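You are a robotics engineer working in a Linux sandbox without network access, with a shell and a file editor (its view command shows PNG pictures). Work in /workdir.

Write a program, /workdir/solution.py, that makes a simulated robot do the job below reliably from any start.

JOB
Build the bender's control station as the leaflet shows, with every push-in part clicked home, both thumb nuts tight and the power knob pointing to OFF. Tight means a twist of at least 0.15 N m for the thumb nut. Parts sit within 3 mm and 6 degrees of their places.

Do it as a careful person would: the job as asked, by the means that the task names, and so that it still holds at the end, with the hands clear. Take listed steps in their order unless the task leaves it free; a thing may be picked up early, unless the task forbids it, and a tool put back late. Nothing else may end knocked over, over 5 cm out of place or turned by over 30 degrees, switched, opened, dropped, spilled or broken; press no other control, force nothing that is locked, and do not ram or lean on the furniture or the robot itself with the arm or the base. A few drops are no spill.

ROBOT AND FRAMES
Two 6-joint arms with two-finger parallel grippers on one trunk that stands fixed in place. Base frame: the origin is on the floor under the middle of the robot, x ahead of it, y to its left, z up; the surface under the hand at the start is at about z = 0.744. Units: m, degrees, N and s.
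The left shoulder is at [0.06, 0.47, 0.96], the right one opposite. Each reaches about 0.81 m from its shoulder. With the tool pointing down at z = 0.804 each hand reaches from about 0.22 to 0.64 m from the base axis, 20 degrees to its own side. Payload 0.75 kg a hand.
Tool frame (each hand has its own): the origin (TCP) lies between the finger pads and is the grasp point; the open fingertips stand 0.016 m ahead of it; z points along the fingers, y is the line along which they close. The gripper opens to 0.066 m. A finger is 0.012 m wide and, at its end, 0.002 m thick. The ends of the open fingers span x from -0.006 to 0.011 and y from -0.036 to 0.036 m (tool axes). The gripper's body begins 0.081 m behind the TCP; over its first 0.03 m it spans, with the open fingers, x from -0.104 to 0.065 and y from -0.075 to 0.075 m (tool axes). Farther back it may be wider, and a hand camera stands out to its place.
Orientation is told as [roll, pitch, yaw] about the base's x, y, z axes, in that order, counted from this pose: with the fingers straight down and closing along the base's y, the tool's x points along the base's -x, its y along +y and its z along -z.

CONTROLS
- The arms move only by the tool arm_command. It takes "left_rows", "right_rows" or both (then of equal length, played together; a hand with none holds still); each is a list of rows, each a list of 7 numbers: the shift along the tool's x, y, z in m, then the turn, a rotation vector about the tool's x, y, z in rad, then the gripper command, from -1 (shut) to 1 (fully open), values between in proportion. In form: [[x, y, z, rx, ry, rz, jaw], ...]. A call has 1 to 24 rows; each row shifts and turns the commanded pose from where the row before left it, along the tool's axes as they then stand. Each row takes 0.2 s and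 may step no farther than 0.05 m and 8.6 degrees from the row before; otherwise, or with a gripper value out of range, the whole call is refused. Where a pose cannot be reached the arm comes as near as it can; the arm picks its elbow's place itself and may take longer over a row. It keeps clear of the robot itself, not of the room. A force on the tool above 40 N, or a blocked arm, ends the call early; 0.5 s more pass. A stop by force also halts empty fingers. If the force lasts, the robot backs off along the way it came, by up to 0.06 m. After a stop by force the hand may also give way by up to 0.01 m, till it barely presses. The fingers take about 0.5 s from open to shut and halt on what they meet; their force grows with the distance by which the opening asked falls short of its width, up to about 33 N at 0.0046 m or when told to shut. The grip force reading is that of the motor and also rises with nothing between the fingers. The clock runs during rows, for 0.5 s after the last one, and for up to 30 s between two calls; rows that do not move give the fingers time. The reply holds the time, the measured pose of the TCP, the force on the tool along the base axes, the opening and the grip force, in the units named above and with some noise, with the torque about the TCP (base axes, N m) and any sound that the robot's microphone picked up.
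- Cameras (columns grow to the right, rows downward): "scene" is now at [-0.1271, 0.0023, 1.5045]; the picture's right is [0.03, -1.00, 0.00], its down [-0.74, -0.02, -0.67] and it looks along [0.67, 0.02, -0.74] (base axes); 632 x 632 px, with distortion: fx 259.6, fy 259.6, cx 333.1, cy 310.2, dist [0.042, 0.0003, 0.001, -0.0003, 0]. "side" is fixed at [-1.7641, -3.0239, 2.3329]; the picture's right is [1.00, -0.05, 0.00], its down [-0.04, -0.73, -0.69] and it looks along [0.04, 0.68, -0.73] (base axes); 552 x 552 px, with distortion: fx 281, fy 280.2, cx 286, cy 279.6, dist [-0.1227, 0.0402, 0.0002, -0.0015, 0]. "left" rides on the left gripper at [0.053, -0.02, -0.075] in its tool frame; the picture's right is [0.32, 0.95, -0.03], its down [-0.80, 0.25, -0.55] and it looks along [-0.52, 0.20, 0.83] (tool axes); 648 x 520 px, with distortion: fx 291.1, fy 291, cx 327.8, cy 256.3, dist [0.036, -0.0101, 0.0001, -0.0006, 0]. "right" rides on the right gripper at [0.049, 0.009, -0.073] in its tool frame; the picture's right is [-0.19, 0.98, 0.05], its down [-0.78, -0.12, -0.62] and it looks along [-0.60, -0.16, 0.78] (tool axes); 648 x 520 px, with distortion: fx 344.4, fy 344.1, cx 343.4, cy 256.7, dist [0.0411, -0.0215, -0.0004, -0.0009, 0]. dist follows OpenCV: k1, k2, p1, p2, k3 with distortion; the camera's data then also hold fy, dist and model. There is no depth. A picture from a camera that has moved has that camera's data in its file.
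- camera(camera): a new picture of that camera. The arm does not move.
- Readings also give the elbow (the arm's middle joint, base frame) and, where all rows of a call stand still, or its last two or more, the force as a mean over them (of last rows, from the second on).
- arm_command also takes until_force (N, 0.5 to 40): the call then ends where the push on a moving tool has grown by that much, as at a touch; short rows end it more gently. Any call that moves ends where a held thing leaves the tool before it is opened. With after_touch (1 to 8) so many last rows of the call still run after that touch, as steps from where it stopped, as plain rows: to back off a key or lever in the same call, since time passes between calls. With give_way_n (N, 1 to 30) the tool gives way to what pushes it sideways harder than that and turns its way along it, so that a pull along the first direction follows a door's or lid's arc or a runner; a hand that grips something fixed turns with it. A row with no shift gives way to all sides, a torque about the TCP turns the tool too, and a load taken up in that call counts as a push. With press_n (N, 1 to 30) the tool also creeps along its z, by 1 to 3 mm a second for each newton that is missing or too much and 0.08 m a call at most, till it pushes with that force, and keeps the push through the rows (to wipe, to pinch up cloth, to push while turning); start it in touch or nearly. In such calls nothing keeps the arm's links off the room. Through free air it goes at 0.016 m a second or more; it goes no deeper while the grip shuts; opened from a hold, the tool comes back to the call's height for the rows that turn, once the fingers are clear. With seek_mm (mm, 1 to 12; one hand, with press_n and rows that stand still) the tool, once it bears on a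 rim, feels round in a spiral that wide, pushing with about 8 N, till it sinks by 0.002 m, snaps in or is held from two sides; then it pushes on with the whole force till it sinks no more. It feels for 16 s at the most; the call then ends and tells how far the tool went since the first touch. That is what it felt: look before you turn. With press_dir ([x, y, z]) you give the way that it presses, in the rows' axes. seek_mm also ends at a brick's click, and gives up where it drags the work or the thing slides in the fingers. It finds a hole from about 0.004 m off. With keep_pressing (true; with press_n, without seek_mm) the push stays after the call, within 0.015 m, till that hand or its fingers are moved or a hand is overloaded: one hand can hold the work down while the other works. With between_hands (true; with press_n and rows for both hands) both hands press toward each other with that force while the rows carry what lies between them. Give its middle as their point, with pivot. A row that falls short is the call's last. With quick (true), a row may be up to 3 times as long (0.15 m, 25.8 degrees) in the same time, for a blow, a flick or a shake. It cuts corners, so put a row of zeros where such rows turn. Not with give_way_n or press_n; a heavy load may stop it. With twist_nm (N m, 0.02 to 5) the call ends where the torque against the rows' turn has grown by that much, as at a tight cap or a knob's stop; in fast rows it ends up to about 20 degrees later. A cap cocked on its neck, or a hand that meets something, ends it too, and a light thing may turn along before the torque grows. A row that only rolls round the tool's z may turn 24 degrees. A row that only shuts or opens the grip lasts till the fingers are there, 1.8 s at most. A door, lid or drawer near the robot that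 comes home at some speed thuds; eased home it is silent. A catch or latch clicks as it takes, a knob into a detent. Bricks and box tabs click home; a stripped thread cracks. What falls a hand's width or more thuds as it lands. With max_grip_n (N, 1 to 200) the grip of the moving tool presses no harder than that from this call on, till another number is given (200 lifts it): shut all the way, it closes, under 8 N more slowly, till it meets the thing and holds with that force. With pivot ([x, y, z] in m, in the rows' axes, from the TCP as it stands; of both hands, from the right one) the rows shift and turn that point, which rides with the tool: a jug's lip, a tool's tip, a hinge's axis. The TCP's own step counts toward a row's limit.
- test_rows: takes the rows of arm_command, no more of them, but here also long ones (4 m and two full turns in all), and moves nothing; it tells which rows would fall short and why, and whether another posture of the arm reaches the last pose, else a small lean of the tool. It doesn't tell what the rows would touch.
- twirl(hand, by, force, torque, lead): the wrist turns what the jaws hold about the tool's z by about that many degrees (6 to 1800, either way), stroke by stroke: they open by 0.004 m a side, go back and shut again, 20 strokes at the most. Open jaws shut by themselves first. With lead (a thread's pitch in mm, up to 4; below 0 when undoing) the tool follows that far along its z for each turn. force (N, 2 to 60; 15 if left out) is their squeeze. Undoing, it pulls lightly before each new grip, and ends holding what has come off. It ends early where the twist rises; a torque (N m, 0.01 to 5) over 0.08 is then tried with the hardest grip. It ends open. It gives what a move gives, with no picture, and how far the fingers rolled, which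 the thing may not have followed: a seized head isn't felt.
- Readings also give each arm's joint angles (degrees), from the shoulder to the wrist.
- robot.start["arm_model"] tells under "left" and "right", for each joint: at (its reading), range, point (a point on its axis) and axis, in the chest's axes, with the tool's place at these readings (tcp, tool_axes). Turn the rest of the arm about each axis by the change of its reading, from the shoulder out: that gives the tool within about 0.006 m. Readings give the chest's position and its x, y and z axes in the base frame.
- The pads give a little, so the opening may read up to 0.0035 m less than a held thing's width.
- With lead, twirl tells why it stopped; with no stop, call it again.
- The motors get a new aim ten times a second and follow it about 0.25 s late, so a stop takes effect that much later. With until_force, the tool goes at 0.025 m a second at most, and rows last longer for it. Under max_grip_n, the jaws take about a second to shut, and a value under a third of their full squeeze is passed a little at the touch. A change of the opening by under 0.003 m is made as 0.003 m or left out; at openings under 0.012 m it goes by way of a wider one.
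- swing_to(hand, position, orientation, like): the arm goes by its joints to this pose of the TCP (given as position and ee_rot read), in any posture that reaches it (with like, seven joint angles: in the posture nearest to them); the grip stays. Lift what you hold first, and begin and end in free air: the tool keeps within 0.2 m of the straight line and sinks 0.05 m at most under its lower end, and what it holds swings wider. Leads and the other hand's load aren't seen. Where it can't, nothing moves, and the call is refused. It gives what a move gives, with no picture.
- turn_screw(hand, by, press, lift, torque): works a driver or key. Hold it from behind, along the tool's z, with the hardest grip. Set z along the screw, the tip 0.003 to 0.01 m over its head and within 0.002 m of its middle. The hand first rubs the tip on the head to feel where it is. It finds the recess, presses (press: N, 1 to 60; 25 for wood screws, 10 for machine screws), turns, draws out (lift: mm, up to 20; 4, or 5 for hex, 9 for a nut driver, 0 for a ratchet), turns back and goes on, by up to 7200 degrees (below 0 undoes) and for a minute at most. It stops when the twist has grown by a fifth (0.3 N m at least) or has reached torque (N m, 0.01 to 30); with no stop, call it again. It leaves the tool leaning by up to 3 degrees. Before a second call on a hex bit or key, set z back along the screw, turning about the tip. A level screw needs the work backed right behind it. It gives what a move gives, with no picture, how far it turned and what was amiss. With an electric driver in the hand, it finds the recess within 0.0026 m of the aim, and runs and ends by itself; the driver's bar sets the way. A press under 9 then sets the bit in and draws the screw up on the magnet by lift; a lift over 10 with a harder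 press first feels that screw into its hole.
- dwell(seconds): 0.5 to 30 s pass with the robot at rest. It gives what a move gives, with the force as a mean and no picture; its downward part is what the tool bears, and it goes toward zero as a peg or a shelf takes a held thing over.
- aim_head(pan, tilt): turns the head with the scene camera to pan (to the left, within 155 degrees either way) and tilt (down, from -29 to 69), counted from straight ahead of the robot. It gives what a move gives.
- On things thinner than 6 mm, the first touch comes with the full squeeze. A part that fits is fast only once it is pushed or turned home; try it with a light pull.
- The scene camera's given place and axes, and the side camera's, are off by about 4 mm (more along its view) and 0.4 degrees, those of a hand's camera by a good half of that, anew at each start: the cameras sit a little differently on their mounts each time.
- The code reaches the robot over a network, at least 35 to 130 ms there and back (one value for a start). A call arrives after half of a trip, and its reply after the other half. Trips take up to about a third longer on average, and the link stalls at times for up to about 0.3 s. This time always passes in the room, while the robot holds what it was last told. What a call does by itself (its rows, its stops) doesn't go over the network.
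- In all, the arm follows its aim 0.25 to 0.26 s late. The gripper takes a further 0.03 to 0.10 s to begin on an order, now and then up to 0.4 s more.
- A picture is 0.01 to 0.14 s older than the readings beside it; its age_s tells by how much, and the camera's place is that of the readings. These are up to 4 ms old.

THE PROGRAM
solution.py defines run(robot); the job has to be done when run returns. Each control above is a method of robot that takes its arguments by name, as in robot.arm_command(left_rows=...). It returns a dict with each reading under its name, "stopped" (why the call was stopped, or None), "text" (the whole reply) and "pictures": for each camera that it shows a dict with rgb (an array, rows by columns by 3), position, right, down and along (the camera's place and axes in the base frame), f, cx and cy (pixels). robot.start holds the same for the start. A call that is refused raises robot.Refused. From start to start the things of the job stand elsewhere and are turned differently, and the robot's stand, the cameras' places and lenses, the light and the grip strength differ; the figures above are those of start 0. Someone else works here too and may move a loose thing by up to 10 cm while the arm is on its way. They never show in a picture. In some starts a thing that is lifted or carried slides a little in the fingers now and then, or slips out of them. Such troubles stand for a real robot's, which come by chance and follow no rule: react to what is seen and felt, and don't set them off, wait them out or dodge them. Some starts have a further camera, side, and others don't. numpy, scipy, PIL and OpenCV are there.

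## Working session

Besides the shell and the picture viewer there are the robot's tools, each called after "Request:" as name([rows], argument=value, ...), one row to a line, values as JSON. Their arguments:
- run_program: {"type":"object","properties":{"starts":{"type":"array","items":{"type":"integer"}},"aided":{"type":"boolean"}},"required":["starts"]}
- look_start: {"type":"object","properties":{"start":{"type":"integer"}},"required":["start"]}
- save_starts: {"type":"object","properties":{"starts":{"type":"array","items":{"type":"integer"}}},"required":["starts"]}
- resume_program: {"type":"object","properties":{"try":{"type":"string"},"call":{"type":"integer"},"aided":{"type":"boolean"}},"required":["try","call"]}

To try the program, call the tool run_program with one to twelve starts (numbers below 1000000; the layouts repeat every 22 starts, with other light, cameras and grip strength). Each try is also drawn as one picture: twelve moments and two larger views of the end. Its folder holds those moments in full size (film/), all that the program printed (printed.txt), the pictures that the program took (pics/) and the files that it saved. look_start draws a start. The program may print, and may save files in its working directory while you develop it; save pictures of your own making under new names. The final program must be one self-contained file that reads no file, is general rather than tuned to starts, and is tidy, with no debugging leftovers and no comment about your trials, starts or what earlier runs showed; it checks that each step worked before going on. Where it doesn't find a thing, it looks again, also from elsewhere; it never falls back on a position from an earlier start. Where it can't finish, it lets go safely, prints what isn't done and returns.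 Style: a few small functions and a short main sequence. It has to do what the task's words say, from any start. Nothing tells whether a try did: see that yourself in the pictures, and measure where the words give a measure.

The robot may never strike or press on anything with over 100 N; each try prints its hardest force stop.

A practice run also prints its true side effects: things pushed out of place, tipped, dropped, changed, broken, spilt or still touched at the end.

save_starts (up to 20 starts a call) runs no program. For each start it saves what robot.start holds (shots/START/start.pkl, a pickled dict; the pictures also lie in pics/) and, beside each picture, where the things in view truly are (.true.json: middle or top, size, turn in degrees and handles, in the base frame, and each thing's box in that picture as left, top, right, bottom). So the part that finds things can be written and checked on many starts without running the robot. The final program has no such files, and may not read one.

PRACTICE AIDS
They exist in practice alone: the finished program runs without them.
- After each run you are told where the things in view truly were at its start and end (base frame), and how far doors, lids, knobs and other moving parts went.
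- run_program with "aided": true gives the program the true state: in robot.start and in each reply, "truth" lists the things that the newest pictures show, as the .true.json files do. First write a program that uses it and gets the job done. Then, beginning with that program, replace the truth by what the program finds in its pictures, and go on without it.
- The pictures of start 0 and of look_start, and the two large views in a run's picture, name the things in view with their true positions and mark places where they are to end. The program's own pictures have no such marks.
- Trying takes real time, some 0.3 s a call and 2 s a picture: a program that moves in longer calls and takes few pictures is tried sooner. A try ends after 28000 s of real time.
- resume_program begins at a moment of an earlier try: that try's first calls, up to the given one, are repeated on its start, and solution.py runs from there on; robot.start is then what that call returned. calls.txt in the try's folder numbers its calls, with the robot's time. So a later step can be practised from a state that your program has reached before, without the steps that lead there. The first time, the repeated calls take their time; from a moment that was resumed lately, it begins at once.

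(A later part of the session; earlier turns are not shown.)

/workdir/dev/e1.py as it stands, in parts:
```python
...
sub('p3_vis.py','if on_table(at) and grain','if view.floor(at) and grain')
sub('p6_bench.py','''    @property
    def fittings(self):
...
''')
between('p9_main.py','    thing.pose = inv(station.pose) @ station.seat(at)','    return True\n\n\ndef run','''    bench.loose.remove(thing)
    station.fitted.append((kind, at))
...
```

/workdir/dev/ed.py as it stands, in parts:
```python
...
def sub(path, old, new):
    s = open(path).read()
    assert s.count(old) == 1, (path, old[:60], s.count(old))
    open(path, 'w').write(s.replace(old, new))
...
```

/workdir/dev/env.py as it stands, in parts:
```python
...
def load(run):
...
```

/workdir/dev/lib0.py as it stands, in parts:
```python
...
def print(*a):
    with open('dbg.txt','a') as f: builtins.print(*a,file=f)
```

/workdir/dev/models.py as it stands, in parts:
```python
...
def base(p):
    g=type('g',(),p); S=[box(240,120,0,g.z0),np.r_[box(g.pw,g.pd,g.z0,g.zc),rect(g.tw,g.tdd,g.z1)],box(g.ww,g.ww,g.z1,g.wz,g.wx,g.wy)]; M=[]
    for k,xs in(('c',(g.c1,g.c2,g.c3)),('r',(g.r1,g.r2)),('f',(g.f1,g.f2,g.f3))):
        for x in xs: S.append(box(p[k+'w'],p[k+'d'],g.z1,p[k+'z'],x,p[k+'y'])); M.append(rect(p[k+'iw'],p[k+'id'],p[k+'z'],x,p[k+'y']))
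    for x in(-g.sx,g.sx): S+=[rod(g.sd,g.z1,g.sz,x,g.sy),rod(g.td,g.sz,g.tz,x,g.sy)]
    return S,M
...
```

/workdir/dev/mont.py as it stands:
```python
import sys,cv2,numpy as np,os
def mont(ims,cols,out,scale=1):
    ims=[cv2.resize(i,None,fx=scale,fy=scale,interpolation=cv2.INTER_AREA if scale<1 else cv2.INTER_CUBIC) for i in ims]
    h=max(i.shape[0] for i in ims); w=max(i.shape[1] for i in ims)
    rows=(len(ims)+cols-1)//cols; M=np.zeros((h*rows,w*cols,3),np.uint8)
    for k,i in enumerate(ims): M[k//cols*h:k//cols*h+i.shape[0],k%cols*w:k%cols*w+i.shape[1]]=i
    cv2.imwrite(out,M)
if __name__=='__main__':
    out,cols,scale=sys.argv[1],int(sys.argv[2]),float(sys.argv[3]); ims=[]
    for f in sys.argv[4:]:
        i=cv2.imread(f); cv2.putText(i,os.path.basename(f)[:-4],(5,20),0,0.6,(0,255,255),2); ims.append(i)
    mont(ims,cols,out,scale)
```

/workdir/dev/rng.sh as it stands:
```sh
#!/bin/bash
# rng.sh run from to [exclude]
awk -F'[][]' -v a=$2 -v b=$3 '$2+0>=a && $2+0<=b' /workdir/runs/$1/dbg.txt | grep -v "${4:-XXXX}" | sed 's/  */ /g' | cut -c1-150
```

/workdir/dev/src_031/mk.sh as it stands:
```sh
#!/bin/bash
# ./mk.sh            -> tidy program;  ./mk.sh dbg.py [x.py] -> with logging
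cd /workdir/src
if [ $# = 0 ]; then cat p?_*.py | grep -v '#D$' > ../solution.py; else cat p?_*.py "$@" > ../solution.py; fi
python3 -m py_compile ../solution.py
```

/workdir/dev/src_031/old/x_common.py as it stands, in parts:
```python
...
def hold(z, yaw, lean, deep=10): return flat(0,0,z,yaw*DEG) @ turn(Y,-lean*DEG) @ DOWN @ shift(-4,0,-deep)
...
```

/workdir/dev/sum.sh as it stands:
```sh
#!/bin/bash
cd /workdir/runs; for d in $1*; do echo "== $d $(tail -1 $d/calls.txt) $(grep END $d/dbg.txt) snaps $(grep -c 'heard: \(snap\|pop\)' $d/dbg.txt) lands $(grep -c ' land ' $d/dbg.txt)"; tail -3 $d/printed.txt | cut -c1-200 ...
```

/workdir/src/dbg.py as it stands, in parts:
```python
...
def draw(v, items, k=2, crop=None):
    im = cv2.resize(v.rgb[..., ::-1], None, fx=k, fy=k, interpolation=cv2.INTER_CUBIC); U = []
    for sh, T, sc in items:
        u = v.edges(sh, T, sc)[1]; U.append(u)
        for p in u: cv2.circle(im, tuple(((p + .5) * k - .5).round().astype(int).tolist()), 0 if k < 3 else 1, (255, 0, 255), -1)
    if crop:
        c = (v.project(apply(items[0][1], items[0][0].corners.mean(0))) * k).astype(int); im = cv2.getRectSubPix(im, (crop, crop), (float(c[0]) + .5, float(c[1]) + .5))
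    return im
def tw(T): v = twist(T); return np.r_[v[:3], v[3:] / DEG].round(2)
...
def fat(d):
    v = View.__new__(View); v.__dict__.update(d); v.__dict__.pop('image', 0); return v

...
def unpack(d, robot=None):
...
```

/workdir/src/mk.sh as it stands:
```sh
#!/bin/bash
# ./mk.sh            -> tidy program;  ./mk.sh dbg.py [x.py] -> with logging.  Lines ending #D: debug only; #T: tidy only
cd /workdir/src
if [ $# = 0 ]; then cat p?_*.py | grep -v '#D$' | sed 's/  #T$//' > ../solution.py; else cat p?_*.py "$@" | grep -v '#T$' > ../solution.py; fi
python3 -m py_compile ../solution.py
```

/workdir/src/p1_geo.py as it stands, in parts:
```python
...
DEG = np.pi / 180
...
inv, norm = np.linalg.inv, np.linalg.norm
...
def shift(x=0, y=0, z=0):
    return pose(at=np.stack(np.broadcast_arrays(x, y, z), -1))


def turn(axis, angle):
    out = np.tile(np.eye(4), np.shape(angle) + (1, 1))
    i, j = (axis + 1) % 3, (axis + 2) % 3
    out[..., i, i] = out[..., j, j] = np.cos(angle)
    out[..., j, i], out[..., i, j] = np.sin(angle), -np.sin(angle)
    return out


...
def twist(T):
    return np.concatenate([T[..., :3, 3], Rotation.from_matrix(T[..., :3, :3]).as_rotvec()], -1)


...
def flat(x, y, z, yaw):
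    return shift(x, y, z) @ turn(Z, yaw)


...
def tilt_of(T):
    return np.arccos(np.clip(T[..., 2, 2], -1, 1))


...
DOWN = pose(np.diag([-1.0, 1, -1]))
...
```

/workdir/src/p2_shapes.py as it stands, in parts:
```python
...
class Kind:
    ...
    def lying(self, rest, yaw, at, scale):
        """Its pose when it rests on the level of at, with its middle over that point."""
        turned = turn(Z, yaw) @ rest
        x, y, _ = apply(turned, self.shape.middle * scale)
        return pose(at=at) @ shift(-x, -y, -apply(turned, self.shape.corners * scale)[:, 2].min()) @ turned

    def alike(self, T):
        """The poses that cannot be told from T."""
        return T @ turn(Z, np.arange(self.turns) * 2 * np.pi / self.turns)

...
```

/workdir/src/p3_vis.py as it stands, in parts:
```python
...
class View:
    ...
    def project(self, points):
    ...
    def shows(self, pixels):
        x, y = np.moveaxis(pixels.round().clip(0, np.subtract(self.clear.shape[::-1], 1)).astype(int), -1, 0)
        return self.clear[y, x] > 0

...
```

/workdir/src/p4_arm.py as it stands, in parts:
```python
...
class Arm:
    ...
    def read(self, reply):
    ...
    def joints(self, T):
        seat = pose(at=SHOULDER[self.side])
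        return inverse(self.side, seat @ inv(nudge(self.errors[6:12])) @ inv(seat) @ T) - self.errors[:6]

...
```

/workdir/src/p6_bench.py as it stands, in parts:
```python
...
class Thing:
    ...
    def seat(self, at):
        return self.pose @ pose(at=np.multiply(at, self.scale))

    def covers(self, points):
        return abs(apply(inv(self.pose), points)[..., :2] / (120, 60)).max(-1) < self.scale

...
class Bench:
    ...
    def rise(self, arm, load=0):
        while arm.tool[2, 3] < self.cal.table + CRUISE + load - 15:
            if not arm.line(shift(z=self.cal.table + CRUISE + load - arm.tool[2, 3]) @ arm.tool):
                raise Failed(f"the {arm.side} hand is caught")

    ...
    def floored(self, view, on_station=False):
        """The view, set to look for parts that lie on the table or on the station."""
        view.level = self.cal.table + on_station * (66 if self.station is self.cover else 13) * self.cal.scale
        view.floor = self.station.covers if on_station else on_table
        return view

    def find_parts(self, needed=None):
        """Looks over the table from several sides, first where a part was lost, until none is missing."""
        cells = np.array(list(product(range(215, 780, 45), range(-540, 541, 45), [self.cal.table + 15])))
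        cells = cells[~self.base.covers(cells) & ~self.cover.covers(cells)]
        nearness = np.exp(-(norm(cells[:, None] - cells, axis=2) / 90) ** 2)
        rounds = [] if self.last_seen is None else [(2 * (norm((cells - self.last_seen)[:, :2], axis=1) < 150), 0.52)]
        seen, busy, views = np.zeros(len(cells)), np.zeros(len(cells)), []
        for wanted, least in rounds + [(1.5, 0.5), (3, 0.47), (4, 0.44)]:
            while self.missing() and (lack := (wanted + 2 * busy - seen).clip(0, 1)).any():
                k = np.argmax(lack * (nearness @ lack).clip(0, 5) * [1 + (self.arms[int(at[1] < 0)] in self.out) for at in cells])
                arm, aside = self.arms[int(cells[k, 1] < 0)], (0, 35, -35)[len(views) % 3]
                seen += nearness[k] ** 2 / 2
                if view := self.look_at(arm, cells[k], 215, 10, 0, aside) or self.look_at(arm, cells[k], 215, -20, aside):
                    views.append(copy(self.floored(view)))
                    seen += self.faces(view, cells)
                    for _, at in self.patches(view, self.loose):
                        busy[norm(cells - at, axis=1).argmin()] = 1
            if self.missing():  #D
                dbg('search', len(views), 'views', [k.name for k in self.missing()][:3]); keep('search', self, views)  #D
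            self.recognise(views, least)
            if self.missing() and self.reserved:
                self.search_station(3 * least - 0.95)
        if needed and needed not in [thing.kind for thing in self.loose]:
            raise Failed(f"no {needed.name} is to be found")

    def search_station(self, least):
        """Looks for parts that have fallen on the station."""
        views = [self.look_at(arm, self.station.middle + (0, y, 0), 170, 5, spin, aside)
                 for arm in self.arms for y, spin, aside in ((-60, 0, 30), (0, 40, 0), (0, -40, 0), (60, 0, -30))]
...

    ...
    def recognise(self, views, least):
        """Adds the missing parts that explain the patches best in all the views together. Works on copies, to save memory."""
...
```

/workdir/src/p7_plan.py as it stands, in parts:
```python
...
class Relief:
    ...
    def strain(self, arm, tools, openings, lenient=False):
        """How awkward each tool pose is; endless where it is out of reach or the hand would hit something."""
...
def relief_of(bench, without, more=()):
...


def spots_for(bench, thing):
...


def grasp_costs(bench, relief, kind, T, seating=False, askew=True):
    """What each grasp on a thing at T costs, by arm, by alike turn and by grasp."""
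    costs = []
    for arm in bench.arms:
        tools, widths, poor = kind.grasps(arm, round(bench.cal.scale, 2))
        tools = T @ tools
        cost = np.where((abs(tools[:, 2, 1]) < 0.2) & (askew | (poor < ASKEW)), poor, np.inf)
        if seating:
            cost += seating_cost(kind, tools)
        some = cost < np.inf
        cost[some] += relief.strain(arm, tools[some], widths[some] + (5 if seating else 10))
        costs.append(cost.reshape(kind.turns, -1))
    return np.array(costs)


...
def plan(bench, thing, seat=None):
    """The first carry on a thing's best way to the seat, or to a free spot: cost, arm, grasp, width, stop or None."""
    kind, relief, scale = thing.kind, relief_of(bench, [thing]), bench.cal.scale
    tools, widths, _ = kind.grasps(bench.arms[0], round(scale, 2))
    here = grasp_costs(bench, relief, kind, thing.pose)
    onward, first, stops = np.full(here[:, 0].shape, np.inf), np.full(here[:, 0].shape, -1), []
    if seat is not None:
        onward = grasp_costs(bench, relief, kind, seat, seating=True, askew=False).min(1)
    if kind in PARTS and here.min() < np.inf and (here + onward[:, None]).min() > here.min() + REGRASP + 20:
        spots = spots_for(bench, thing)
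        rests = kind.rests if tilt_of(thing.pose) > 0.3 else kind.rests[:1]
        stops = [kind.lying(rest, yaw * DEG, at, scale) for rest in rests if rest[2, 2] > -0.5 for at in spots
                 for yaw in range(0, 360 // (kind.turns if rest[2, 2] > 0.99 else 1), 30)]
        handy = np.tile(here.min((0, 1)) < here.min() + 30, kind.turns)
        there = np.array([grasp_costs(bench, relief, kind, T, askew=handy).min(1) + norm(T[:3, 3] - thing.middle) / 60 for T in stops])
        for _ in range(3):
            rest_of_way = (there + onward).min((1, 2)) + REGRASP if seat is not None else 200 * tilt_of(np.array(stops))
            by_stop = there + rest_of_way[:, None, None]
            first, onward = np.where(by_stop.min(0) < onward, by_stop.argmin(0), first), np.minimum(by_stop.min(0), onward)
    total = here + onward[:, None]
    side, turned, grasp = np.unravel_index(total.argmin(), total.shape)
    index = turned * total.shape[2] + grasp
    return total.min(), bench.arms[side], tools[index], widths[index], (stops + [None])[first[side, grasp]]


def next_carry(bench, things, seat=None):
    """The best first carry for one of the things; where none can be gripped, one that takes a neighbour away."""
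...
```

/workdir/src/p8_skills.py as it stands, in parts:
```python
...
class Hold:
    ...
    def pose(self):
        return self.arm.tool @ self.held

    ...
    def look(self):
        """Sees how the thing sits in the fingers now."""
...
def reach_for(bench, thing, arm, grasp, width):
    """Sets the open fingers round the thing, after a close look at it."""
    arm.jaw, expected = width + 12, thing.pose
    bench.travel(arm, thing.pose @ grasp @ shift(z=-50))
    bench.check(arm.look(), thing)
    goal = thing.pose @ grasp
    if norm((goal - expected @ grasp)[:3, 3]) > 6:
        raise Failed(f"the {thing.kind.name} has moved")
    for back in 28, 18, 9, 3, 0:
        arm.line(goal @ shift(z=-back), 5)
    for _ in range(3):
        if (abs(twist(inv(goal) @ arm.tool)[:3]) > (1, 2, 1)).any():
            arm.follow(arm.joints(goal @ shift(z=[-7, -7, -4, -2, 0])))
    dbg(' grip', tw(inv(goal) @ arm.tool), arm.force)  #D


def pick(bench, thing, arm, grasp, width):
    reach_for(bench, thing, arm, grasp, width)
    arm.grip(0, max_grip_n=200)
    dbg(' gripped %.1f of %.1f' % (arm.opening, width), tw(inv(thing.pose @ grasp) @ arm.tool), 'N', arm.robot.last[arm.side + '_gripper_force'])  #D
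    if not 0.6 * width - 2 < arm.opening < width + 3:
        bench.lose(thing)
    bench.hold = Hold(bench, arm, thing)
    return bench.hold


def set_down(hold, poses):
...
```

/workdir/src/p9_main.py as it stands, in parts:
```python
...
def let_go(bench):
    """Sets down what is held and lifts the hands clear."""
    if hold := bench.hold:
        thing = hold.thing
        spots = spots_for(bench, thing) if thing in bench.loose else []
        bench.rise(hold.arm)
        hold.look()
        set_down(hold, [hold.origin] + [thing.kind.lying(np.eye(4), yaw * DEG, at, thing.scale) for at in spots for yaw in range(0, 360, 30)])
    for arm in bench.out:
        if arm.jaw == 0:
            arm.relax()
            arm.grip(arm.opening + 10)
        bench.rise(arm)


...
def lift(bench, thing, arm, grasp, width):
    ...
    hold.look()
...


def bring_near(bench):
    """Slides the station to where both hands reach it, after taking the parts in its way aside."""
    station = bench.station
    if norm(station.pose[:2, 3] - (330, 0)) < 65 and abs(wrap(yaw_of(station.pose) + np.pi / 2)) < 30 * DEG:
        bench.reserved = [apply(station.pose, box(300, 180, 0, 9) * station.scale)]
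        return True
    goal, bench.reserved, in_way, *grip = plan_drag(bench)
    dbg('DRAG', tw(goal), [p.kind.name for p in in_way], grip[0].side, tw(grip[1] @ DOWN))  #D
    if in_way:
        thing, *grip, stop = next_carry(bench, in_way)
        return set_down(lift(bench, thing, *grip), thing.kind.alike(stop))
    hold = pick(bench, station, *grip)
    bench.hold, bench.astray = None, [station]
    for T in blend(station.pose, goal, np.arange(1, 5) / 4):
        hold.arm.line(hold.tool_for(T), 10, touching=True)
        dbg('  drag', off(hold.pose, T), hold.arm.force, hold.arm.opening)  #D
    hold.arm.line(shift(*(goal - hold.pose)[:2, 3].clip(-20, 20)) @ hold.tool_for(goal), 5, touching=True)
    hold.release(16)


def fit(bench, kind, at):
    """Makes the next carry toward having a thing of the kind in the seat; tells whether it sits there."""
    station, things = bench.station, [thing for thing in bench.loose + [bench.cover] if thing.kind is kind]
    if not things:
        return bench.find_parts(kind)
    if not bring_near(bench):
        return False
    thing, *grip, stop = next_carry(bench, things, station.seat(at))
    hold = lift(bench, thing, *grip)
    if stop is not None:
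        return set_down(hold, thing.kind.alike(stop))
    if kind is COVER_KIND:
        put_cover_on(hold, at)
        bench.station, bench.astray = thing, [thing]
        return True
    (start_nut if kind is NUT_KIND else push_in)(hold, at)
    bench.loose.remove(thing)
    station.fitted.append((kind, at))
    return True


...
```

View /workdir/start0/pics/000_scene.png

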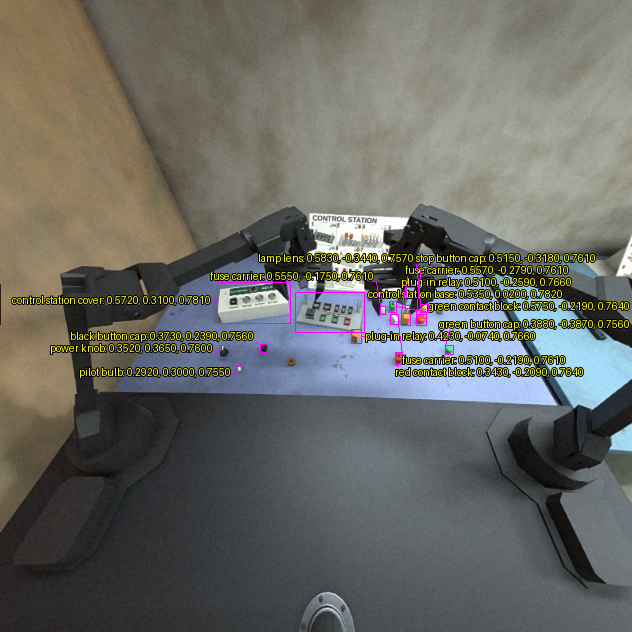

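```bash
cd /workdir/dev; cat > /tmp/e.py <<'EOF'
from ed import *
sub('p6_bench.py', "self.search_station(3 * least - 0.95)", "self.search_station(least - 0.06)")
sub('p7_plan.py', '''def grasp_costs(''', '''def free_poses(bench, thing, T):
    """Poses on the free spots for a part that keeps the tilt of T."""
    return [thing.kind.lying(pose(T[:3, :3]), yaw * DEG, at, thing.scale) for at in spots_for(bench, thing) for yaw in range(0, 360, 30)]


def grasp_costs(''')
sub('p7_plan.py', '''cost, arm, grasp, width, stop or None."""
''', '''cost, arm, grasp, width, and its poses at a stop."""
    if thing in bench.loose and bench.station.covers(thing.middle):
        return plan_rescue(bench, thing)
''')
sub('p7_plan.py', '''    index = turned * total.shape[2] + grasp
    return total.min(), bench.arms[side], tools[index], widths[index], (stops + [None])[first[side, grasp]]
''', '''    if total.min() == np.inf and tilt_of(thing.pose) > 0.3:
        return plan_rescue(bench, thing)
    index, stop = turned * total.shape[2] + grasp, first[side, grasp]
    return total.min(), bench.arms[side], tools[index], widths[index], [] if stop < 0 else list(kind.alike(stops[stop]))


def plan_rescue(bench, thing):
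    """A rough grasp across a part that has fallen awkwardly, to take it to a free spot as it lies."""
    relief, corners = relief_of(bench, [thing]), np.vstack(thing.solids)
    raised, yaw, lean, roll = np.mgrid[-12:9:3, 0:360:15, -60:61:15, -30:31:15].reshape(4, -1)
    tools = pose(at=thing.middle) @ flat(0, 0, raised, yaw * DEG) @ turn(Y, lean * DEG) @ turn(X, roll * DEG) @ DOWN @ shift(-4, 0, -10)
    widths = np.ptp(corners @ tools[:, :3, 1].T, axis=0) + 4
    costs = np.array([relief.strain(arm, tools, widths + 10) for arm in bench.arms]) + 3 * widths + 5 * raised + 2 * abs(roll) + 500
    side, index = np.unravel_index(costs.argmin(), costs.shape)
    return costs.min(), bench.arms[side], inv(thing.pose) @ tools[index], widths[index], free_poses(bench, thing, thing.pose)
''')
sub('p8_skills.py', "    if norm((goal - expected @ grasp)[:3, 3]) > 6:", "    if norm(twist(inv(goal) @ expected @ grasp) / (6, 6, 6, 0.35, 0.35, 0.35)) > 1:")
sub('p8_skills.py', "    if not 0.6 * width - 2 < arm.opening < width + 3:", "    if not 0.4 * width + 1 < arm.opening < width + 3:")
sub('p9_main.py', '''        thing = hold.thing
        spots = spots_for(bench, thing) if thing in bench.loose else []
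        bench.rise(hold.arm)
        hold.look()
        set_down(hold, [hold.origin] + [thing.kind.lying(np.eye(4), yaw * DEG, at, thing.scale) for at in spots for yaw in range(0, 360, 30)])
''', '''        bench.rise(hold.arm)
        hold.look()
        set_down(hold, [hold.origin] + (free_poses(bench, hold.thing, hold.origin) if hold.thing in bench.loose else []))
''')
sub('p9_main.py', '''        thing, *grip, stop = next_carry(bench, in_way)
        return set_down(lift(bench, thing, *grip), thing.kind.alike(stop))''', '''        thing, *grip, stop = next_carry(bench, in_way)
        return set_down(lift(bench, thing, *grip), stop)''')
sub('p9_main.py', '''    if stop is not None:
        return set_down(hold, thing.kind.alike(stop))''', '''    if stop:
        return set_down(hold, stop)''')
EOF
python3 /tmp/e.py 2>&1 || PYTHONPATH=. python3 /tmp/e.py; grep -n "TROUBLE\|LIFT\|thud\|SLID" ../runs/035_start75/dbg.txt | tail -22 | cut -c1-170; ls ../runs/035_start75/c*.pkl | sort -V | tail -3;  ls ../runs/035_start80/*.pkl | grep -v '/e' | sort -V | tail -12
```

```text
Traceback (most recent call last):
  File "/tmp/e.py", line 1, in <module>
    from ed import *
ModuleNotFoundError: No module named 'ed'
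195:[532] LIFT green contact block [ 556. -111.  766.] right lean 15 [37. 56. 55. -6. 54. 12.]
210:[566] LIFT red contact block [ 403. -195.  766.] right lean 0 [39. 34. 97. -3. 48. -7.]
225:[599] LIFT cover [640. 358. 782.] left lean 0 [ 13.  59.  39.   4.  80. -31.]
241:[645] LIFT thumb nut [510. 384. 755.] left lean 0 [10. 38. 93.  4. 48. 12.]
290:[765] LIFT thumb nut [ 574. -285.  755.] right lean 0 [20. 53. 63. -3. 64. 20.]
334:[869] LIFT pilot bulb [390. 351. 758.] left lean 0 [ 19.  23. 120.   4.  35.  21.]
349:[900] LIFT lamp lens [370. 212. 759.] left lean 0 [ 39.  30. 107.   4.  41.  41.]
362:[925] LIFT power knob [ 598. -233.  762.] right lean 0 [  25.   62.   42.   -3.   76. -109.]
364:[930] TROUBLE the power knob is not where it was
368:[945] LIFT stop button cap [ 696. -346.  763.] right lean 23 [  9.  59.  52.   8.  48. 152.]
377:[973] TROUBLE the power knob cannot be reached
379:[973] TROUBLE the power knob cannot be reached
381:[973] TROUBLE the power knob cannot be reached
383:[973] TROUBLE the power knob cannot be reached
385:[973] TROUBLE the power knob cannot be reached
387:[973] TROUBLE the power knob cannot be reached
389:[973] TROUBLE the power knob cannot be reached
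391:[973] TROUBLE the power knob cannot be reached
393:[973] TROUBLE the power knob cannot be reached
395:[973] TROUBLE the power knob cannot be reached
397:[973] TROUBLE the power knob cannot be reached
399:[973] TROUBLE the power knob cannot be reached
../runs/035_start75/c930.pkl
../runs/035_start75/c972.pkl
../runs/035_start75/c973.pkl
../runs/035_start80/search2213.pkl
../runs/035_start80/search2313.pkl
../runs/035_start80/search2362.pkl
../runs/035_start80/search2402.pkl
../runs/035_start80/search2408.pkl
../runs/035_start80/search2503.pkl
../runs/035_start80/search2558.pkl
../runs/035_start80/search2597.pkl
../runs/035_start80/search2603.pkl
../runs/035_start80/search2704.pkl
../runs/035_start80/search2750.pkl
../runs/035_start80/search2791.pkl
```

```bash
cd /workdir/dev; cat > t16.py <<'EOF'
exec(open('/workdir/dev/env.py').read())
dbg=lambda *a: print(*a)
b=unpack(pickle.load(open('/workdir/runs/035_start75/c973.pkl','rb')))
k=[t for t in b.loose if 'knob' in t.kind.name][0]; print(k.middle, tw(k.pose), tw(b.leaflet.pose), b.leaflet.scale)
t=time.time(); c,arm,g,w,st=plan(b,k,b.station.seat(k.kind.seats[0])); print(time.time()-t,c,arm.side,tw(k.pose@g@DOWN),w,len(st), arm.joints(k.pose@g)/DEG)
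d,V=pickle.load(open('/workdir/runs/035_start80/search622.pkl','rb')); b=unpack(d); V=[fat(v) for v in V]
V=[b.floored(v,True) for v in V if norm(v.camera[:3,3]-b.base.middle)<260 and v.shows(v.project(b.base.middle))]; print(len(V))
b.recognise(V,.44); k=b.loose[-1]; print(k.kind.name,k.middle,tw(inv(b.base.pose)@k.pose))
t=time.time(); c,arm,g,w,st=plan(b,k,b.station.seat(k.kind.seats[0])); print(time.time()-t,c,arm.side,tw(inv(b.base.pose)@k.pose@g@DOWN),w,len(st), arm.joints(k.pose@g)/DEG)
ims=[]
for v in V:
    im=draw(v,[(k.kind.shape,k.pose,k.scale)],3,300)
    ims.append(im)
mont(ims,4,'/workdir/v/a.png')
EOF
python3 t16.py
```

```text
[ 679.92 -245.52  760.18] [ 674.85 -256.69  767.78 -107.61  -79.53  -59.65] [773.54 -58.93 744.     0.    -0.   -99.22] 1.0500000000000003
7.383932113647461 614.7230123669472 right [ 671.74 -243.33  763.84  -42.81    5.64  159.78] 34.2889913466817 564 [  26.6    62.57   48.9   -29.03   47.53 -125.27]
4
  cand 0.51 green contact block [298. -56. 773.] tilt 4 4 True
green contact block [298.28 -55.8  773.17] [ 51.48 -22.9   14.26   2.9    3.85  85.85]
0.4890098571777344 512.2682042934973 right [ 56.98 -23.14  32.37  -0.21   0.28  -5.6 ] 21.422734764499126 552 [ 60.72  40.35  87.38  -2.82  52.15 152.26]
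```

View /workdir/v/a.png

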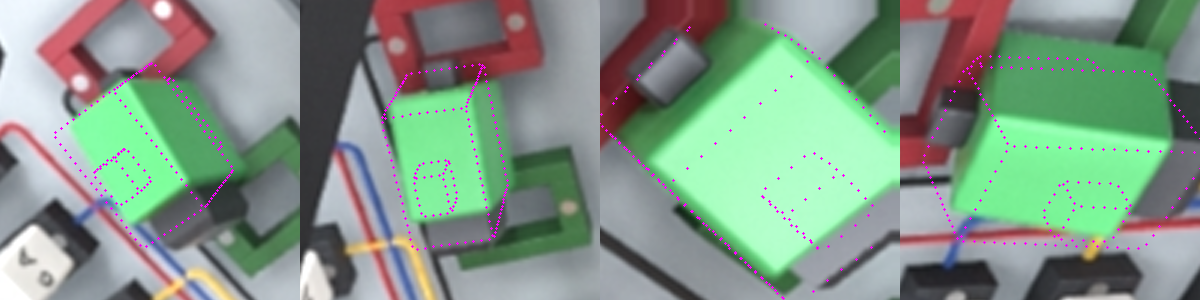

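```bash
cd /workdir/src; ./mk.sh dbg.py; rm -rf ../runs/03[23]_*/pics ../runs/035_*/pics ../runs/035_start80/search[12]???.pkl; df -h /workdir | tail -1
```

```text
/dev/vda        252G   11G   71G  13% /
```

Request:
run_program(starts=[81,82])

```text
start 81: the program ran to its end; ended at 2339 s after 1158 calls; force stops 0; side effects: none; picture: runs/038_start81/film.png
truly, at the start (base frame, m): control station base middle [0.479, -0.065, 0.773], turned -96.0 degrees; control station cover middle [0.629, 0.202, 0.772], turned -77.0 degrees; plug-in relay middle [0.566, -0.224, 0.758], turned -57.0 degrees; plug-in relay middle [0.497, -0.309, 0.758], turned -18.0 degrees; fuse carrier middle [0.485, -0.221, 0.753], turned -136.0 degrees; fuse carrier middle [0.42, -0.203, 0.753], turned -93.0 degrees; fuse carrier middle [0.274, -0.252, 0.753], turned 107.0 degrees; green contact block middle [0.559, -0.343, 0.756], turned -76.0 degrees; green contact block middle [0.462, -0.263, 0.756], turned 77.0 degrees; red contact block middle [0.35, -0.26, 0.756], turned -89.0 degrees; green button cap middle [0.447, -0.375, 0.748], turned -142.0 degrees; black button cap middle [0.501, 0.269, 0.748], turned -108.0 degrees; stop button cap middle [0.643, -0.323, 0.753], turned -119.0 degrees; power knob middle [0.617, -0.377, 0.752], turned -124.0 degrees; pilot bulb middle [0.361, 0.216, 0.747], turned -105.0 degrees; lamp lens middle [0.338, -0.336, 0.749], turned -107.0 degrees
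truly, at the end (base frame, m): control station base middle [0.315, -0.003, 0.773], turned -87.0 degrees; control station cover middle [0.629, 0.202, 0.772], turned -77.0 degrees; plug-in relay middle [0.344, 0.017, 0.769], turned -87.0 degrees; plug-in relay middle [0.342, 0.058, 0.769], turned -87.0 degrees; fuse carrier middle [0.346, -0.02, 0.765], turned 93.0 degrees; fuse carrier middle [0.347, -0.045, 0.764], turned 93.0 degrees; fuse carrier middle [0.348, -0.071, 0.764], turned 94.0 degrees; green contact block middle [0.608, -0.329, 0.751], turned -75.0 degrees; green contact block middle [0.494, -0.251, 0.756], turned 93.0 degrees; red contact block middle [0.35, -0.26, 0.756], turned -89.0 degrees; green button cap middle [0.447, -0.375, 0.748], turned -142.0 degrees; black button cap middle [0.501, 0.269, 0.748], turned -108.0 degrees; stop button cap middle [0.643, -0.323, 0.753], turned -120.0 degrees; power knob middle [0.617, -0.377, 0.752], turned -124.0 degrees; pilot bulb middle [0.361, 0.216, 0.747], turned -105.0 degrees; lamp lens middle [0.338, -0.336, 0.749], turned -107.0 degrees
Stopped, as the green contact block does not go in. Not done: green contact block, green contact block, red contact block, cover, thumb nut, thumb nut, pilot bulb, lamp lens, power knob, green button cap, black button cap, stop button cap

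start 82: the program ran to its end; ended at 2161 s after 1125 calls; force stops 0; side effects: none; picture: runs/038_start82/film.png
truly, at the start (base frame, m): control station base middle [0.481, 0.053, 0.773], turned -65.0 degrees; control station cover middle [0.684, 0.351, 0.772], turned -98.0 degrees; plug-in relay middle [0.64, -0.136, 0.759], turned -43.0 degrees; plug-in relay middle [0.507, -0.229, 0.759], turned 0.0 degrees; fuse carrier middle [0.481, -0.109, 0.754], turned 98.0 degrees; fuse carrier middle [0.601, -0.21, 0.754], turned -144.0 degrees; fuse carrier middle [0.559, -0.284, 0.754], turned -115.0 degrees; green contact block middle [0.557, -0.129, 0.756], turned -112.0 degrees; green contact block middle [0.32, -0.263, 0.756], turned -66.0 degrees; red contact block middle [0.329, -0.142, 0.756], turned 39.0 degrees; green button cap middle [0.507, -0.329, 0.749], turned -86.0 degrees; black button cap middle [0.516, 0.319, 0.749], turned -70.0 degrees; stop button cap middle [0.619, -0.334, 0.754], turned -78.0 degrees; power knob middle [0.624, -0.257, 0.753], turned -105.0 degrees; pilot bulb middle [0.44, 0.326, 0.748], turned -69.0 degrees; lamp lens middle [0.483, 0.264, 0.75], turned -40.0 degrees
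truly, at the end (base frame, m): control station base middle [0.315, 0.012, 0.773], turned -84.0 degrees; control station cover middle [0.315, 0.012, 0.778], turned -84.0 degrees; green button cap middle [0.292, 0.031, 0.811], turned 131.0 degrees; black button cap middle [0.297, -0.012, 0.811], turned -65.0 degrees; stop button cap middle [0.302, -0.054, 0.816], turned -145.0 degrees; power knob middle [0.289, 0.073, 0.815], turned -84.0 degrees; lamp lens middle [0.347, 0.015, 0.815], turned -166.0 degrees; thumb nut middle [0.355, -0.079, 0.808], turned 23.0 degrees; thumb nut middle [0.335, 0.109, 0.808], turned -52.0 degrees
The control station is built.
```

```bash
cd /workdir/dev; ./sum.sh 038 25; grep -h "watch\|gauge" ../runs/038_start82/dbg.txt | sed 's/  */ /g' | cut -c1-100 | paste - - | head -20
```

```text
== 038_start81 1158 2339.3 s arm_command [1157] END cpu 231 MB 372 snaps 5 lands 46
Stopped, as the green contact block does not go in. Not done: green contact block, green contact block, red contact block, cover, thumb nut, thumb nut, pilot bulb, lamp lens, power knob, green button 
[286] TROUBLE the relay is not where it was
[630] TROUBLE the green contact block does not go in
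[649] TROUBLE the green contact block is not where it was
[752] TROUBLE the green contact block does not go in
[854] TROUBLE the green contact block does not go in
[951] TROUBLE the green contact block does not go in
[1043] TROUBLE the green contact block does not go in
[1133] TROUBLE the green contact block does not go in
== 038_start82 1125 2160.6 s arm_command [1124] END cpu 207 MB 374 snaps 14 lands 20
The control station is built.
[330]  held relay 0.71 0.87 SLID [-0.19  0.1   0.07] [-1.87  0.09  3.81  0.05  0.24 -0.16] 24.3
[556]  held green contact block 0.37 0.76 SLID [0.68 0.39 0.6 ] [ 0.05  0.15  3.63 -0.17  0.23 -0.1 ] 25.3
[628] TROUBLE the cover is not where it was
[1000]  held power knob 0.54 0.78 SLID [1.37 0.08 0.12] [ 2.21  0.29  0.12 -0.14  0.01 -0.05] 10.2
[302] watch 0.76 [-0.39 -1.92 -1.1 0.13 0.07 -0.14]	[302] gauge [ 0.02 0. -0.01] 2.30
[339] watch 0.75 [-1.2 -0.71 -0.02 -0.06 0.05 0.07]	[339] gauge [ 2.19 -4.46 -0.02] 2.15
[357] watch 0.76 [-0.62 -0.97 -0.25 -0.14 0.07 0.02]	[357] gauge [ 0.05 0. -0.01] 2.18
[395] watch 0.74 [-0.29 -1.19 -0.28 -0.12 0.29 0.03]	[395] gauge [-0.75 1.91 -0. ] 2.17
[434] watch 0.73 [-0.45 -0.76 -0.19 -0.11 0.51 -0. ]	[434] gauge [ 0. 0. -0.] 2.05
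[470] watch 0.73 [-0.58 -1.01 -0.05 0.07 0.43 -0.02]	[470] gauge [ 0.52 -1.25 0.01] 2.25
[487] watch 0.73 [-0.8 -0.59 -0.07 0.08 0.45 -0.09]	[487] gauge [-0.68 1.25 0.01] 2.31
[519] watch 0.72 [-0.46 -1.49 0.43 0.1 0.15 0.15]	[519] gauge [-0.7 1.25 0.01] 2.30
[558] watch 0.68 [-0.48 -0.48 -0.23 0.04 0.13 0.02]	[558] gauge [-0.37 0.64 0.01] 2.29
[595] watch 0.69 [-0.24 -0.18 0.41 -0.05 0. 0.18]	[595] gauge [ 0. 0. -0.] 2.39
[610] watch 0.69 [-1.04 -0.03 0.15 0.03 -0.01 0.09]	[610] gauge [-0.37 0.62 0.02] 2.29
[705] watch 0.86 [ 0.29 -0.41 0.08 0.03 -0.13 0.05]	[705] gauge [-0.77 1.28 0. ] 2.27
[833] watch 0.83 [-0.17 0.03 -0.05 0.07 -0.26 -0.08]	[833] gauge [-0.8 1.24 -0.01] 2.19
[941] watch 0.84 [-0.65 -0.03 0.11 0.22 -0.15 0.13]	[941] gauge [-0.33 0.66 0. ] 2.05
[972] watch 0.84 [-0.6 0.03 0.69 0.22 0.02 0.01]	[972] gauge [-0.68 1.3 0.01] 2.46
[1007] watch 0.80 [-0.75 -0.44 -0.19 -0.07 -0.1 -0.06]	[1007] gauge [-0. -0. -0.] 2.16
[1041] watch 0.83 [-0.16 -0.31 0.68 -0.03 0. -0.11]	[1041] gauge [-0.74 1.27 0. ] 2.23
[1074] watch 0.85 [-0.56 -0.45 0.18 0.24 -0.06 0.07]	[1074] gauge [-0.35 0.66 0.01] 2.51
[1107] watch 0.85 [ 0.01 0.44 1.27 0. -0.2 -0.02]	[1107] gauge [-0.88 1.89 -0.01] 1.73
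```

```bash
cd /workdir/dev; ./rng.sh 038_start81 520 760 "watch\|held" | cut -c1-130 | head -90
```

```text
[521] ===== fit green contact block (-22.5, -26, 10) cpu 119
[522] LIFT green contact block [ 557. -344. 757.] right lean 0 [15. 47. 74. -2. 58. -1.]
[526] check green contact block 0.75 [-0.45 0.78 0. 0. 0. 0.41]
[531] grip [-0.33 -0.57 0. -0.05 -0.14 0.07] [ 0.9 -0.3 1.2]
[532] gripped 14.4 of 15.0 [-0.04 -1.3 0.99 -0.05 0.06 0.07] N 33.2
[538] check base 0.70 [ 0.08 -0.3 -0.61 -0.03 0.17 0.39]
[540] gauge [ 0.38 -0.62 -0.01] 2.23
[547] land 4 [-0.17 -2.44] 0.9 -> [-0.17 -2.53] sunk -0.9 -3.5 2.4 [-2.4 -4.6 8.9]
[548] press 4 [ 0.02 -2.12 8.82] [ 1.92 6.33 15.7 ]
[549] press 8 [-0.05 -2.26 8.88] [ 4.07 10.35 18.09]
[550] press 12 [-0.16 -2.45 9.12] [ 3.23 7.84 23.13]
[551] press 16 [-0.17 -2.53 9.27] [ 3.57 8.13 26.12]
[556] check base 0.70 [ 0. -0.16 0.03 0.01 0.1 -0. ]
[558] gauge [ 0.35 -0.62 -0.01] 2.28
[565] land 4 [-1.75 -4.31] 1.5 -> [-1.45 -3.46] sunk -1.5 -3.5 3 [-2.7 -6.2 12.5]
[566] press 4 [-1.45 -2.74 9.4 ] [ 1.54 5.87 15.72]
[567] press 8 [-1.43 -2.79 9.46] [ 3.4 9.2 18.88]
[568] press 12 [-1.24 -2.83 9.4 ] [ 2.22 5.9 22.47]
[569] press 16 [-1.05 -2.67 9.24] [ 3.08 7.87 29.24]
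[574] check base 0.69 [ 0.19 0.08 0.39 0.02 -0. 0.01]
[576] gauge [-0.02 -0. 0. ] 2.20
[583] land 4 [-0.02 -2.54] 1.6 -> [ 0.21 -1.83] sunk -1.0 -3.5 1.5 [1. 0.5 8. ]
[584] press 4 [ 0.27 -2.31 8.85] [ 2.82 8.58 14.43]
[585] press 8 [ 0.34 -2.19 8.69] [ 1.89 7.68 17.59]
[586] press 12 [ 0.28 -2.27 8.71] [ 2.65 9.33 21.91]
[587] press 16 [ 0.2 -2.22 8.78] [ 3.19 8.48 26.49]
[592] check base 0.71 [-0.35 -0.03 -0.37 -0.02 0.01 -0.01]
[594] gauge [-0.02 -0. 0.01] 2.28
[601] land 4 [-2.14 -5.44] 1.2 -> [-0.76 -2.73] sunk -1.2 -3.5 3 [-3.9 -7.3 14.6]
[602] press 4 [-0.19 -2.02 8.96] [ 0.8 5.84 17.14]
[603] press 8 [-0.27 -2.1 9.02] [ 0.1 3.65 19.56]
[604] press 12 [-0.4 -2.09 9.17] [ 0.6 6.77 26.17]
[605] press 16 [-0.63 -2.07 9.11] [ 2.13 6.69 29.09]
[610] check base 0.71 [-0.05 -0.22 0.28 0.03 0.02 0.08]
[612] gauge [-0.02 -0. 0.01] 2.31
[616] land early 2 [-2.08 -4.09 0.82] [-1.8 -4.4 9.2]
[617] press 4 [-2.65 -4.14 8.58] [ 1.67 6.16 16.81]
[624] check base 0.70 [ 0.2 -0.08 0.29 -0.3 -0.1 0.01]
[626] gauge [ 0.04 -0. 0.01] 2.34
[629] land early 1 [-1.72 -3.12 0.71] [2. 0.9 9.9]
[630] press 4 [-1. -3.38 8.63] [ 1.4 6.96 17.41]
[630] TROUBLE the green contact block does not go in
[630] ===== fit green contact block (-22.5, -26, 10) cpu 130
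[645] put [ 9.48 2.22 0.81 0.47 -1.44 0.31] [-2.2 -1.1 7. ]
[649] check green contact block 0.03 [ 6.88 3.88 0. -0. 0. 0.98]
[649] TROUBLE the green contact block is not where it was
[649] ===== fit green contact block (-22.5, -26, 10) cpu 131
[662] search 6 views ['green contact block']
[662] cand 0.56 green contact block [ 606. -330. 752.] tilt 90 4 True
[662] LIFT green contact block [ 460. -264. 757.] right lean 0 [ 28. 36. 96. -2. 47. -141.]
[666] check green contact block 0.79 [ 0.13 0.38 0. 0. -0. 0.59]
[674] grip [-1.05 0.16 0.55 0.08 -0.05 -0.31] [-1.7 -0.9 1.6]
[675] gripped 14.4 of 15.0 [-0.68 0.99 0.84 -0.12 -0.14 -0.41] N 33.1
[683] check base 0.70 [ 0.13 -0.07 -0.84 0.27 0.05 -0.03]
[685] gauge [-0.01 -0. -0.01] 2.22
[689] land early 2 [-1.61 -4.08 1.18] [-1.4 -1.8 8.6]
[690] press 4 [-1.49 -3.74 9.13] [ 1.84 8.25 16.59]
[695] check base 0.70 [-0.27 -0.03 0.44 0.01 0.04 0.02]
[697] gauge [-0.03 -0. -0.01] 2.23
[699] land early 0 [-0.98 -3.41 0.72] [-0.7 -2.4 12.2]
[700] press 4 [-1.23 -2.96 8.54] [-0.87 3.92 19.26]
[701] press 8 [-1.34 -3.04 8.57] [ 1.02 5.36 22.7 ]
[702] press 12 [-1.26 -2.83 8.51] [ 1.15 5.54 28.33]
[703] press 16 [-1.28 -2.99 8.65] [ 0.02 6.42 31.59]
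[708] check base 0.71 [ 0.28 0.35 0.13 0.06 -0.01 -0.03]
[710] gauge [-0.03 -0. 0. ] 2.20
[712] land early 0 [-1.44 -4.41 0.55] [-1.1 -4.6 7.5]
[713] press 4 [-1.03 -4.52 8.33] [ 0.86 6.94 15.56]
[720] check base 0.70 [-0.08 -0.2 0.4 -0.32 -0.11 0.05]
[722] gauge [ 0.05 -0. 0.01] 2.19
[728] land early 4 [-2.24 -5.27 0.42] [-3.5 -7.4 8.3]
[729] press 4 [-1.72 -4.14 8.25] [ 0.3 5.71 18.34]
[736] check base 0.71 [-0.01 -0.31 -0.52 0.26 0.1 -0.05]
[738] gauge [ 0.33 -0.63 -0. ] 2.29
[740] land early 0 [-1.48 -3.03 1.38] [-0.3 0.2 7.5]
[741] press 4 [-2.25 -3.33 9.14] [-1.25 3.96 18.32]
[746] check base 0.70 [-0.03 0.24 0.19 0.04 0.01 -0.01]
[748] gauge [-0.03 0. -0. ] 2.20
[751] land early 1 [-2.02 -3.52 1.06] [-0.9 -3.8 7.1]
[752] press 4 [-1.31 -3.95 8.84] [-0.7 6.3 18.25]
[752] TROUBLE the green contact block does not go in
[752] ===== fit green contact block (-22.5, -26, 10) cpu 151
```

```bash
cd /workdir/dev; ./rng.sh 038_start82 290 620 "watch\|check\|grip\|====" | cut -c1-130 | awk '/press/{last=$0; next} {if(last)print last; last=""; print}' | head -70
```

```text
[295] held relay 0.72 0.77 [ 0.17 0.44 -0.44] [-0.01 0.26 0.59 0.33 0.49 -0.28] 19.6
[300] held relay 0.79 0.80 [-0.17 0.07 0.17] [-0.28 0.02 0.19 0.14 -0.11 0.15] 19.6
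[302] gauge [ 0.02 0. -0.01] 2.30
[310] land 4 [-0.46 -0.53] 4.8 -> [0.35 1.08] sunk 1.5 -6.5 1.2 [2.3 3.2 7.6]
[313] press 12 [0.12 0.6 3.39] [ 4.56 7.86 19.56]
[314] >> heard: snap
[314] press 16 [0.25 0.17 0.91] [ 4.53 9.34 18.2 ]
[318] LIFT relay [ 641. -137. 759.] right lean 22 [ 27. 65. 38. 9. 56. 160.]
[330] held relay 0.71 0.87 SLID [-0.19 0.1 0.07] [-1.87 0.09 3.81 0.05 0.24 -0.16] 24.3
[337] held relay 0.86 0.87 [ 0. 0.2 -0.02] [ 0.22 0.18 -0.49 0.06 -0.07 -0.01] 24.3
[339] gauge [ 2.19 -4.46 -0.02] 2.15
[346] land 4 [0.25 0.01] 2.9 -> [1.04 1.76] sunk -1.0 -3.5 2.2 [-1.9 -4.4 6.3]
[350] press 16 [1.1 1.63 8.33] [ 0.73 2.64 16.72]
[355] held relay 0.74 0.87 [-0.16 -0.01 0.33] [-1.6 -0.03 3.09 0.02 -0.1 0.32] 24.3
[357] gauge [ 0.05 0. -0.01] 2.18
[362] land 1 [0.62 0.12] 4.4 -> [0.8 0.17] sunk 1.0 -6.5 1.8 [-2.7 -7.3 6.4]
[367] press 20 [ 0.56 -0.36 4.25] [ 2.55 5.02 18.54]
[368] >> heard: snap
[368] press 24 [ 0.18 -0.58 0.88] [ 5.51 10.74 18.32]
[372] LIFT fuse carrier [ 560. -285. 754.] right lean 0 [ 20. 50. 67. 2. 63. -44.]
[387] held fuse carrier 0.82 0.84 [-0.03 0.42 -0.16] [-0.3 0.35 0.49 0.07 -0.12 -0.07] 25.3
[393] held fuse carrier 0.50 0.63 [0.41 0.2 0.23] [-0.46 0.09 3.05 0.01 0.03 0.35] 25.3
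[395] gauge [-0.75 1.91 -0. ] 2.17
[403] land 4 [0.93 1.01] 4.1 -> [0.58 0.46] sunk -0.0 -6.5 0.4 [0.8 0.9 4.8]
[407] press 16 [0.84 0.25 4.47] [ 1.48 2.15 18.04]
[408] >> heard: snap
[408] press 20 [0.66 0.1 1.49] [ 5.61 6.97 18.67]
[412] LIFT fuse carrier [ 483. -109. 754.] right lean 0 [ 40. 55. 57. 1. 68. -57.]
[426] held fuse carrier 0.78 0.81 [ 0.25 0.34 -0.24] [-0.03 0.31 0.5 0.05 -0.08 -0.17] 25.3
[432] held fuse carrier 0.68 0.68 [ 0.03 0.28 -0.12] [-0.14 0.25 0.28 0.02 -0.03 -0.1 ] 25.3
[434] gauge [ 0. 0. -0.] 2.05
[441] land 3 [-0.05 0.46] 5.3 -> [1.57 1.93] sunk 0.5 -6.5 1.3 [2.3 1. 4.9]
[445] press 16 [1.11 1.35 4.08] [ 1.9 2.74 17.48]
[446] >> heard: snap
[446] press 20 [0.9 1.17 0.58] [ 3.55 4.09 18.46]
[450] LIFT fuse carrier [ 602. -210. 754.] right lean 15 [ 24. 54. 60. 5. 51. -11.]
[463] held fuse carrier 0.71 0.73 [-0.64 0.25 -0.25] [-0.74 0.21 0.16 0.07 -0.23 -0.24] 25.3
[468] held fuse carrier 0.69 0.69 [-0.03 0.02 -0.07] [-0.01 0.02 -0.06 0.04 0.01 -0.05] 25.3
[470] gauge [ 0.52 -1.25 0.01] 2.25
[476] land 3 [-0.12 0.1 ] 3.0 -> [0.88 1.76] sunk -1.6 -3.5 1.0 [-0.3 0.6 5.2]
[480] press 16 [1.23 2.06 9.16] [ 1.46 1.34 17.3 ]
[485] held fuse carrier 0.63 0.69 [ 0.03 0. -0.05] [-0.54 -0.1 1.2 0.04 -0. -0.1 ] 25.3
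[487] gauge [-0.68 1.25 0.01] 2.31
[491] land 0 [0.17 0.34] 5.1 -> [0.96 1.29] sunk 1.3 -6.5 0.6 [-1.1 -1.6 6. ]
[495] press 16 [0.44 1.02 4.04] [-0.25 -0.54 15.14]
[496] >> heard: snap
[496] press 20 [0.46 0.74 0.93] [ 2.24 1.28 17.25]
[500] LIFT green contact block [ 319. -265. 758.] right lean 0 [ 38. 21. 124. 1. 34. 13.]
[513] held green contact block 0.74 0.75 [0.11 0.45 0.5 ] [ 0. 0.43 0.33 -0.08 0.16 0.5 ] 13.9
[517] held green contact block 0.72 0.75 [0.03 0.01 0.08] [ 0.31 0.19 -0.86 -0.11 -0.1 -0.1 ] 13.9
[519] gauge [-0.7 1.25 0.01] 2.30
[527] land 3 [-0.32 -0.3 ] 4.1 -> [0.08 0.75] sunk 5.7 -9.5 1.7 [-1.7 -3.9 5.7]
[532] press 20 [-0.57 -1.3 1.44] [ 1.93 3.94 19.93]
[533] >> heard: snap
[533] press 24 [-0.08 -0.99 0.54] [-0.45 -0.6 23.46]
[537] LIFT green contact block [ 558. -129. 758.] right lean 15 [ 31. 55. 58. 12. 55. 138.]
[550] held green contact block 0.71 0.73 [0.95 0.16 0.36] [ 1.09 0.22 -0.04 -0.08 0.24 0.28] 25.3
[556] held green contact block 0.37 0.76 SLID [0.68 0.39 0.6 ] [ 0.05 0.15 3.63 -0.17 0.23 -0.1 ] 25.3
[558] gauge [-0.37 0.64 0.01] 2.29
[566] land 4 [ 0.1 -2.04] 3.2 -> [0.84 1.27] sunk 5.0 -6.5 1.2 [-2.4 -3.3 1.8]
[571] press 20 [ 0.28 -0.8 1.5 ] [-0.18 0.55 20.13]
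[572] >> heard: snap
[572] press 24 [ 0.6 -0.45 0.62] [ 0.01 1.57 22.54]
[576] LIFT red contact block [ 369. -203. 758.] right lean 0 [ 40. 31. 106. 1. 43. 40.]
[588] held red contact block 0.81 0.83 [-0.65 0.39 0.05] [-0.96 0.32 0.47 -0.01 -0.08 0.14] 25.3
[593] held red contact block 0.79 0.79 [ 0.01 -0.01 0.08] [-0.12 -0.03 0.23 -0.05 0.01 0.06] 25.3
[595] gauge [ 0. 0. -0.] 2.39
[599] land 1 [-0.14 -0.57] 4.8 -> [1.1 1.41] sunk -1.0 -3.5 1.3 [-1. -0.7 6. ]
[603] press 16 [1.48 1.73 8.5 ] [ 1.08 1.08 17.32]
[608] held red contact block 0.79 0.80 [ 0.01 0.01 -0.12] [ 0.01 -0. 0.19 -0.02 0.27 -0.18] 25.3
```

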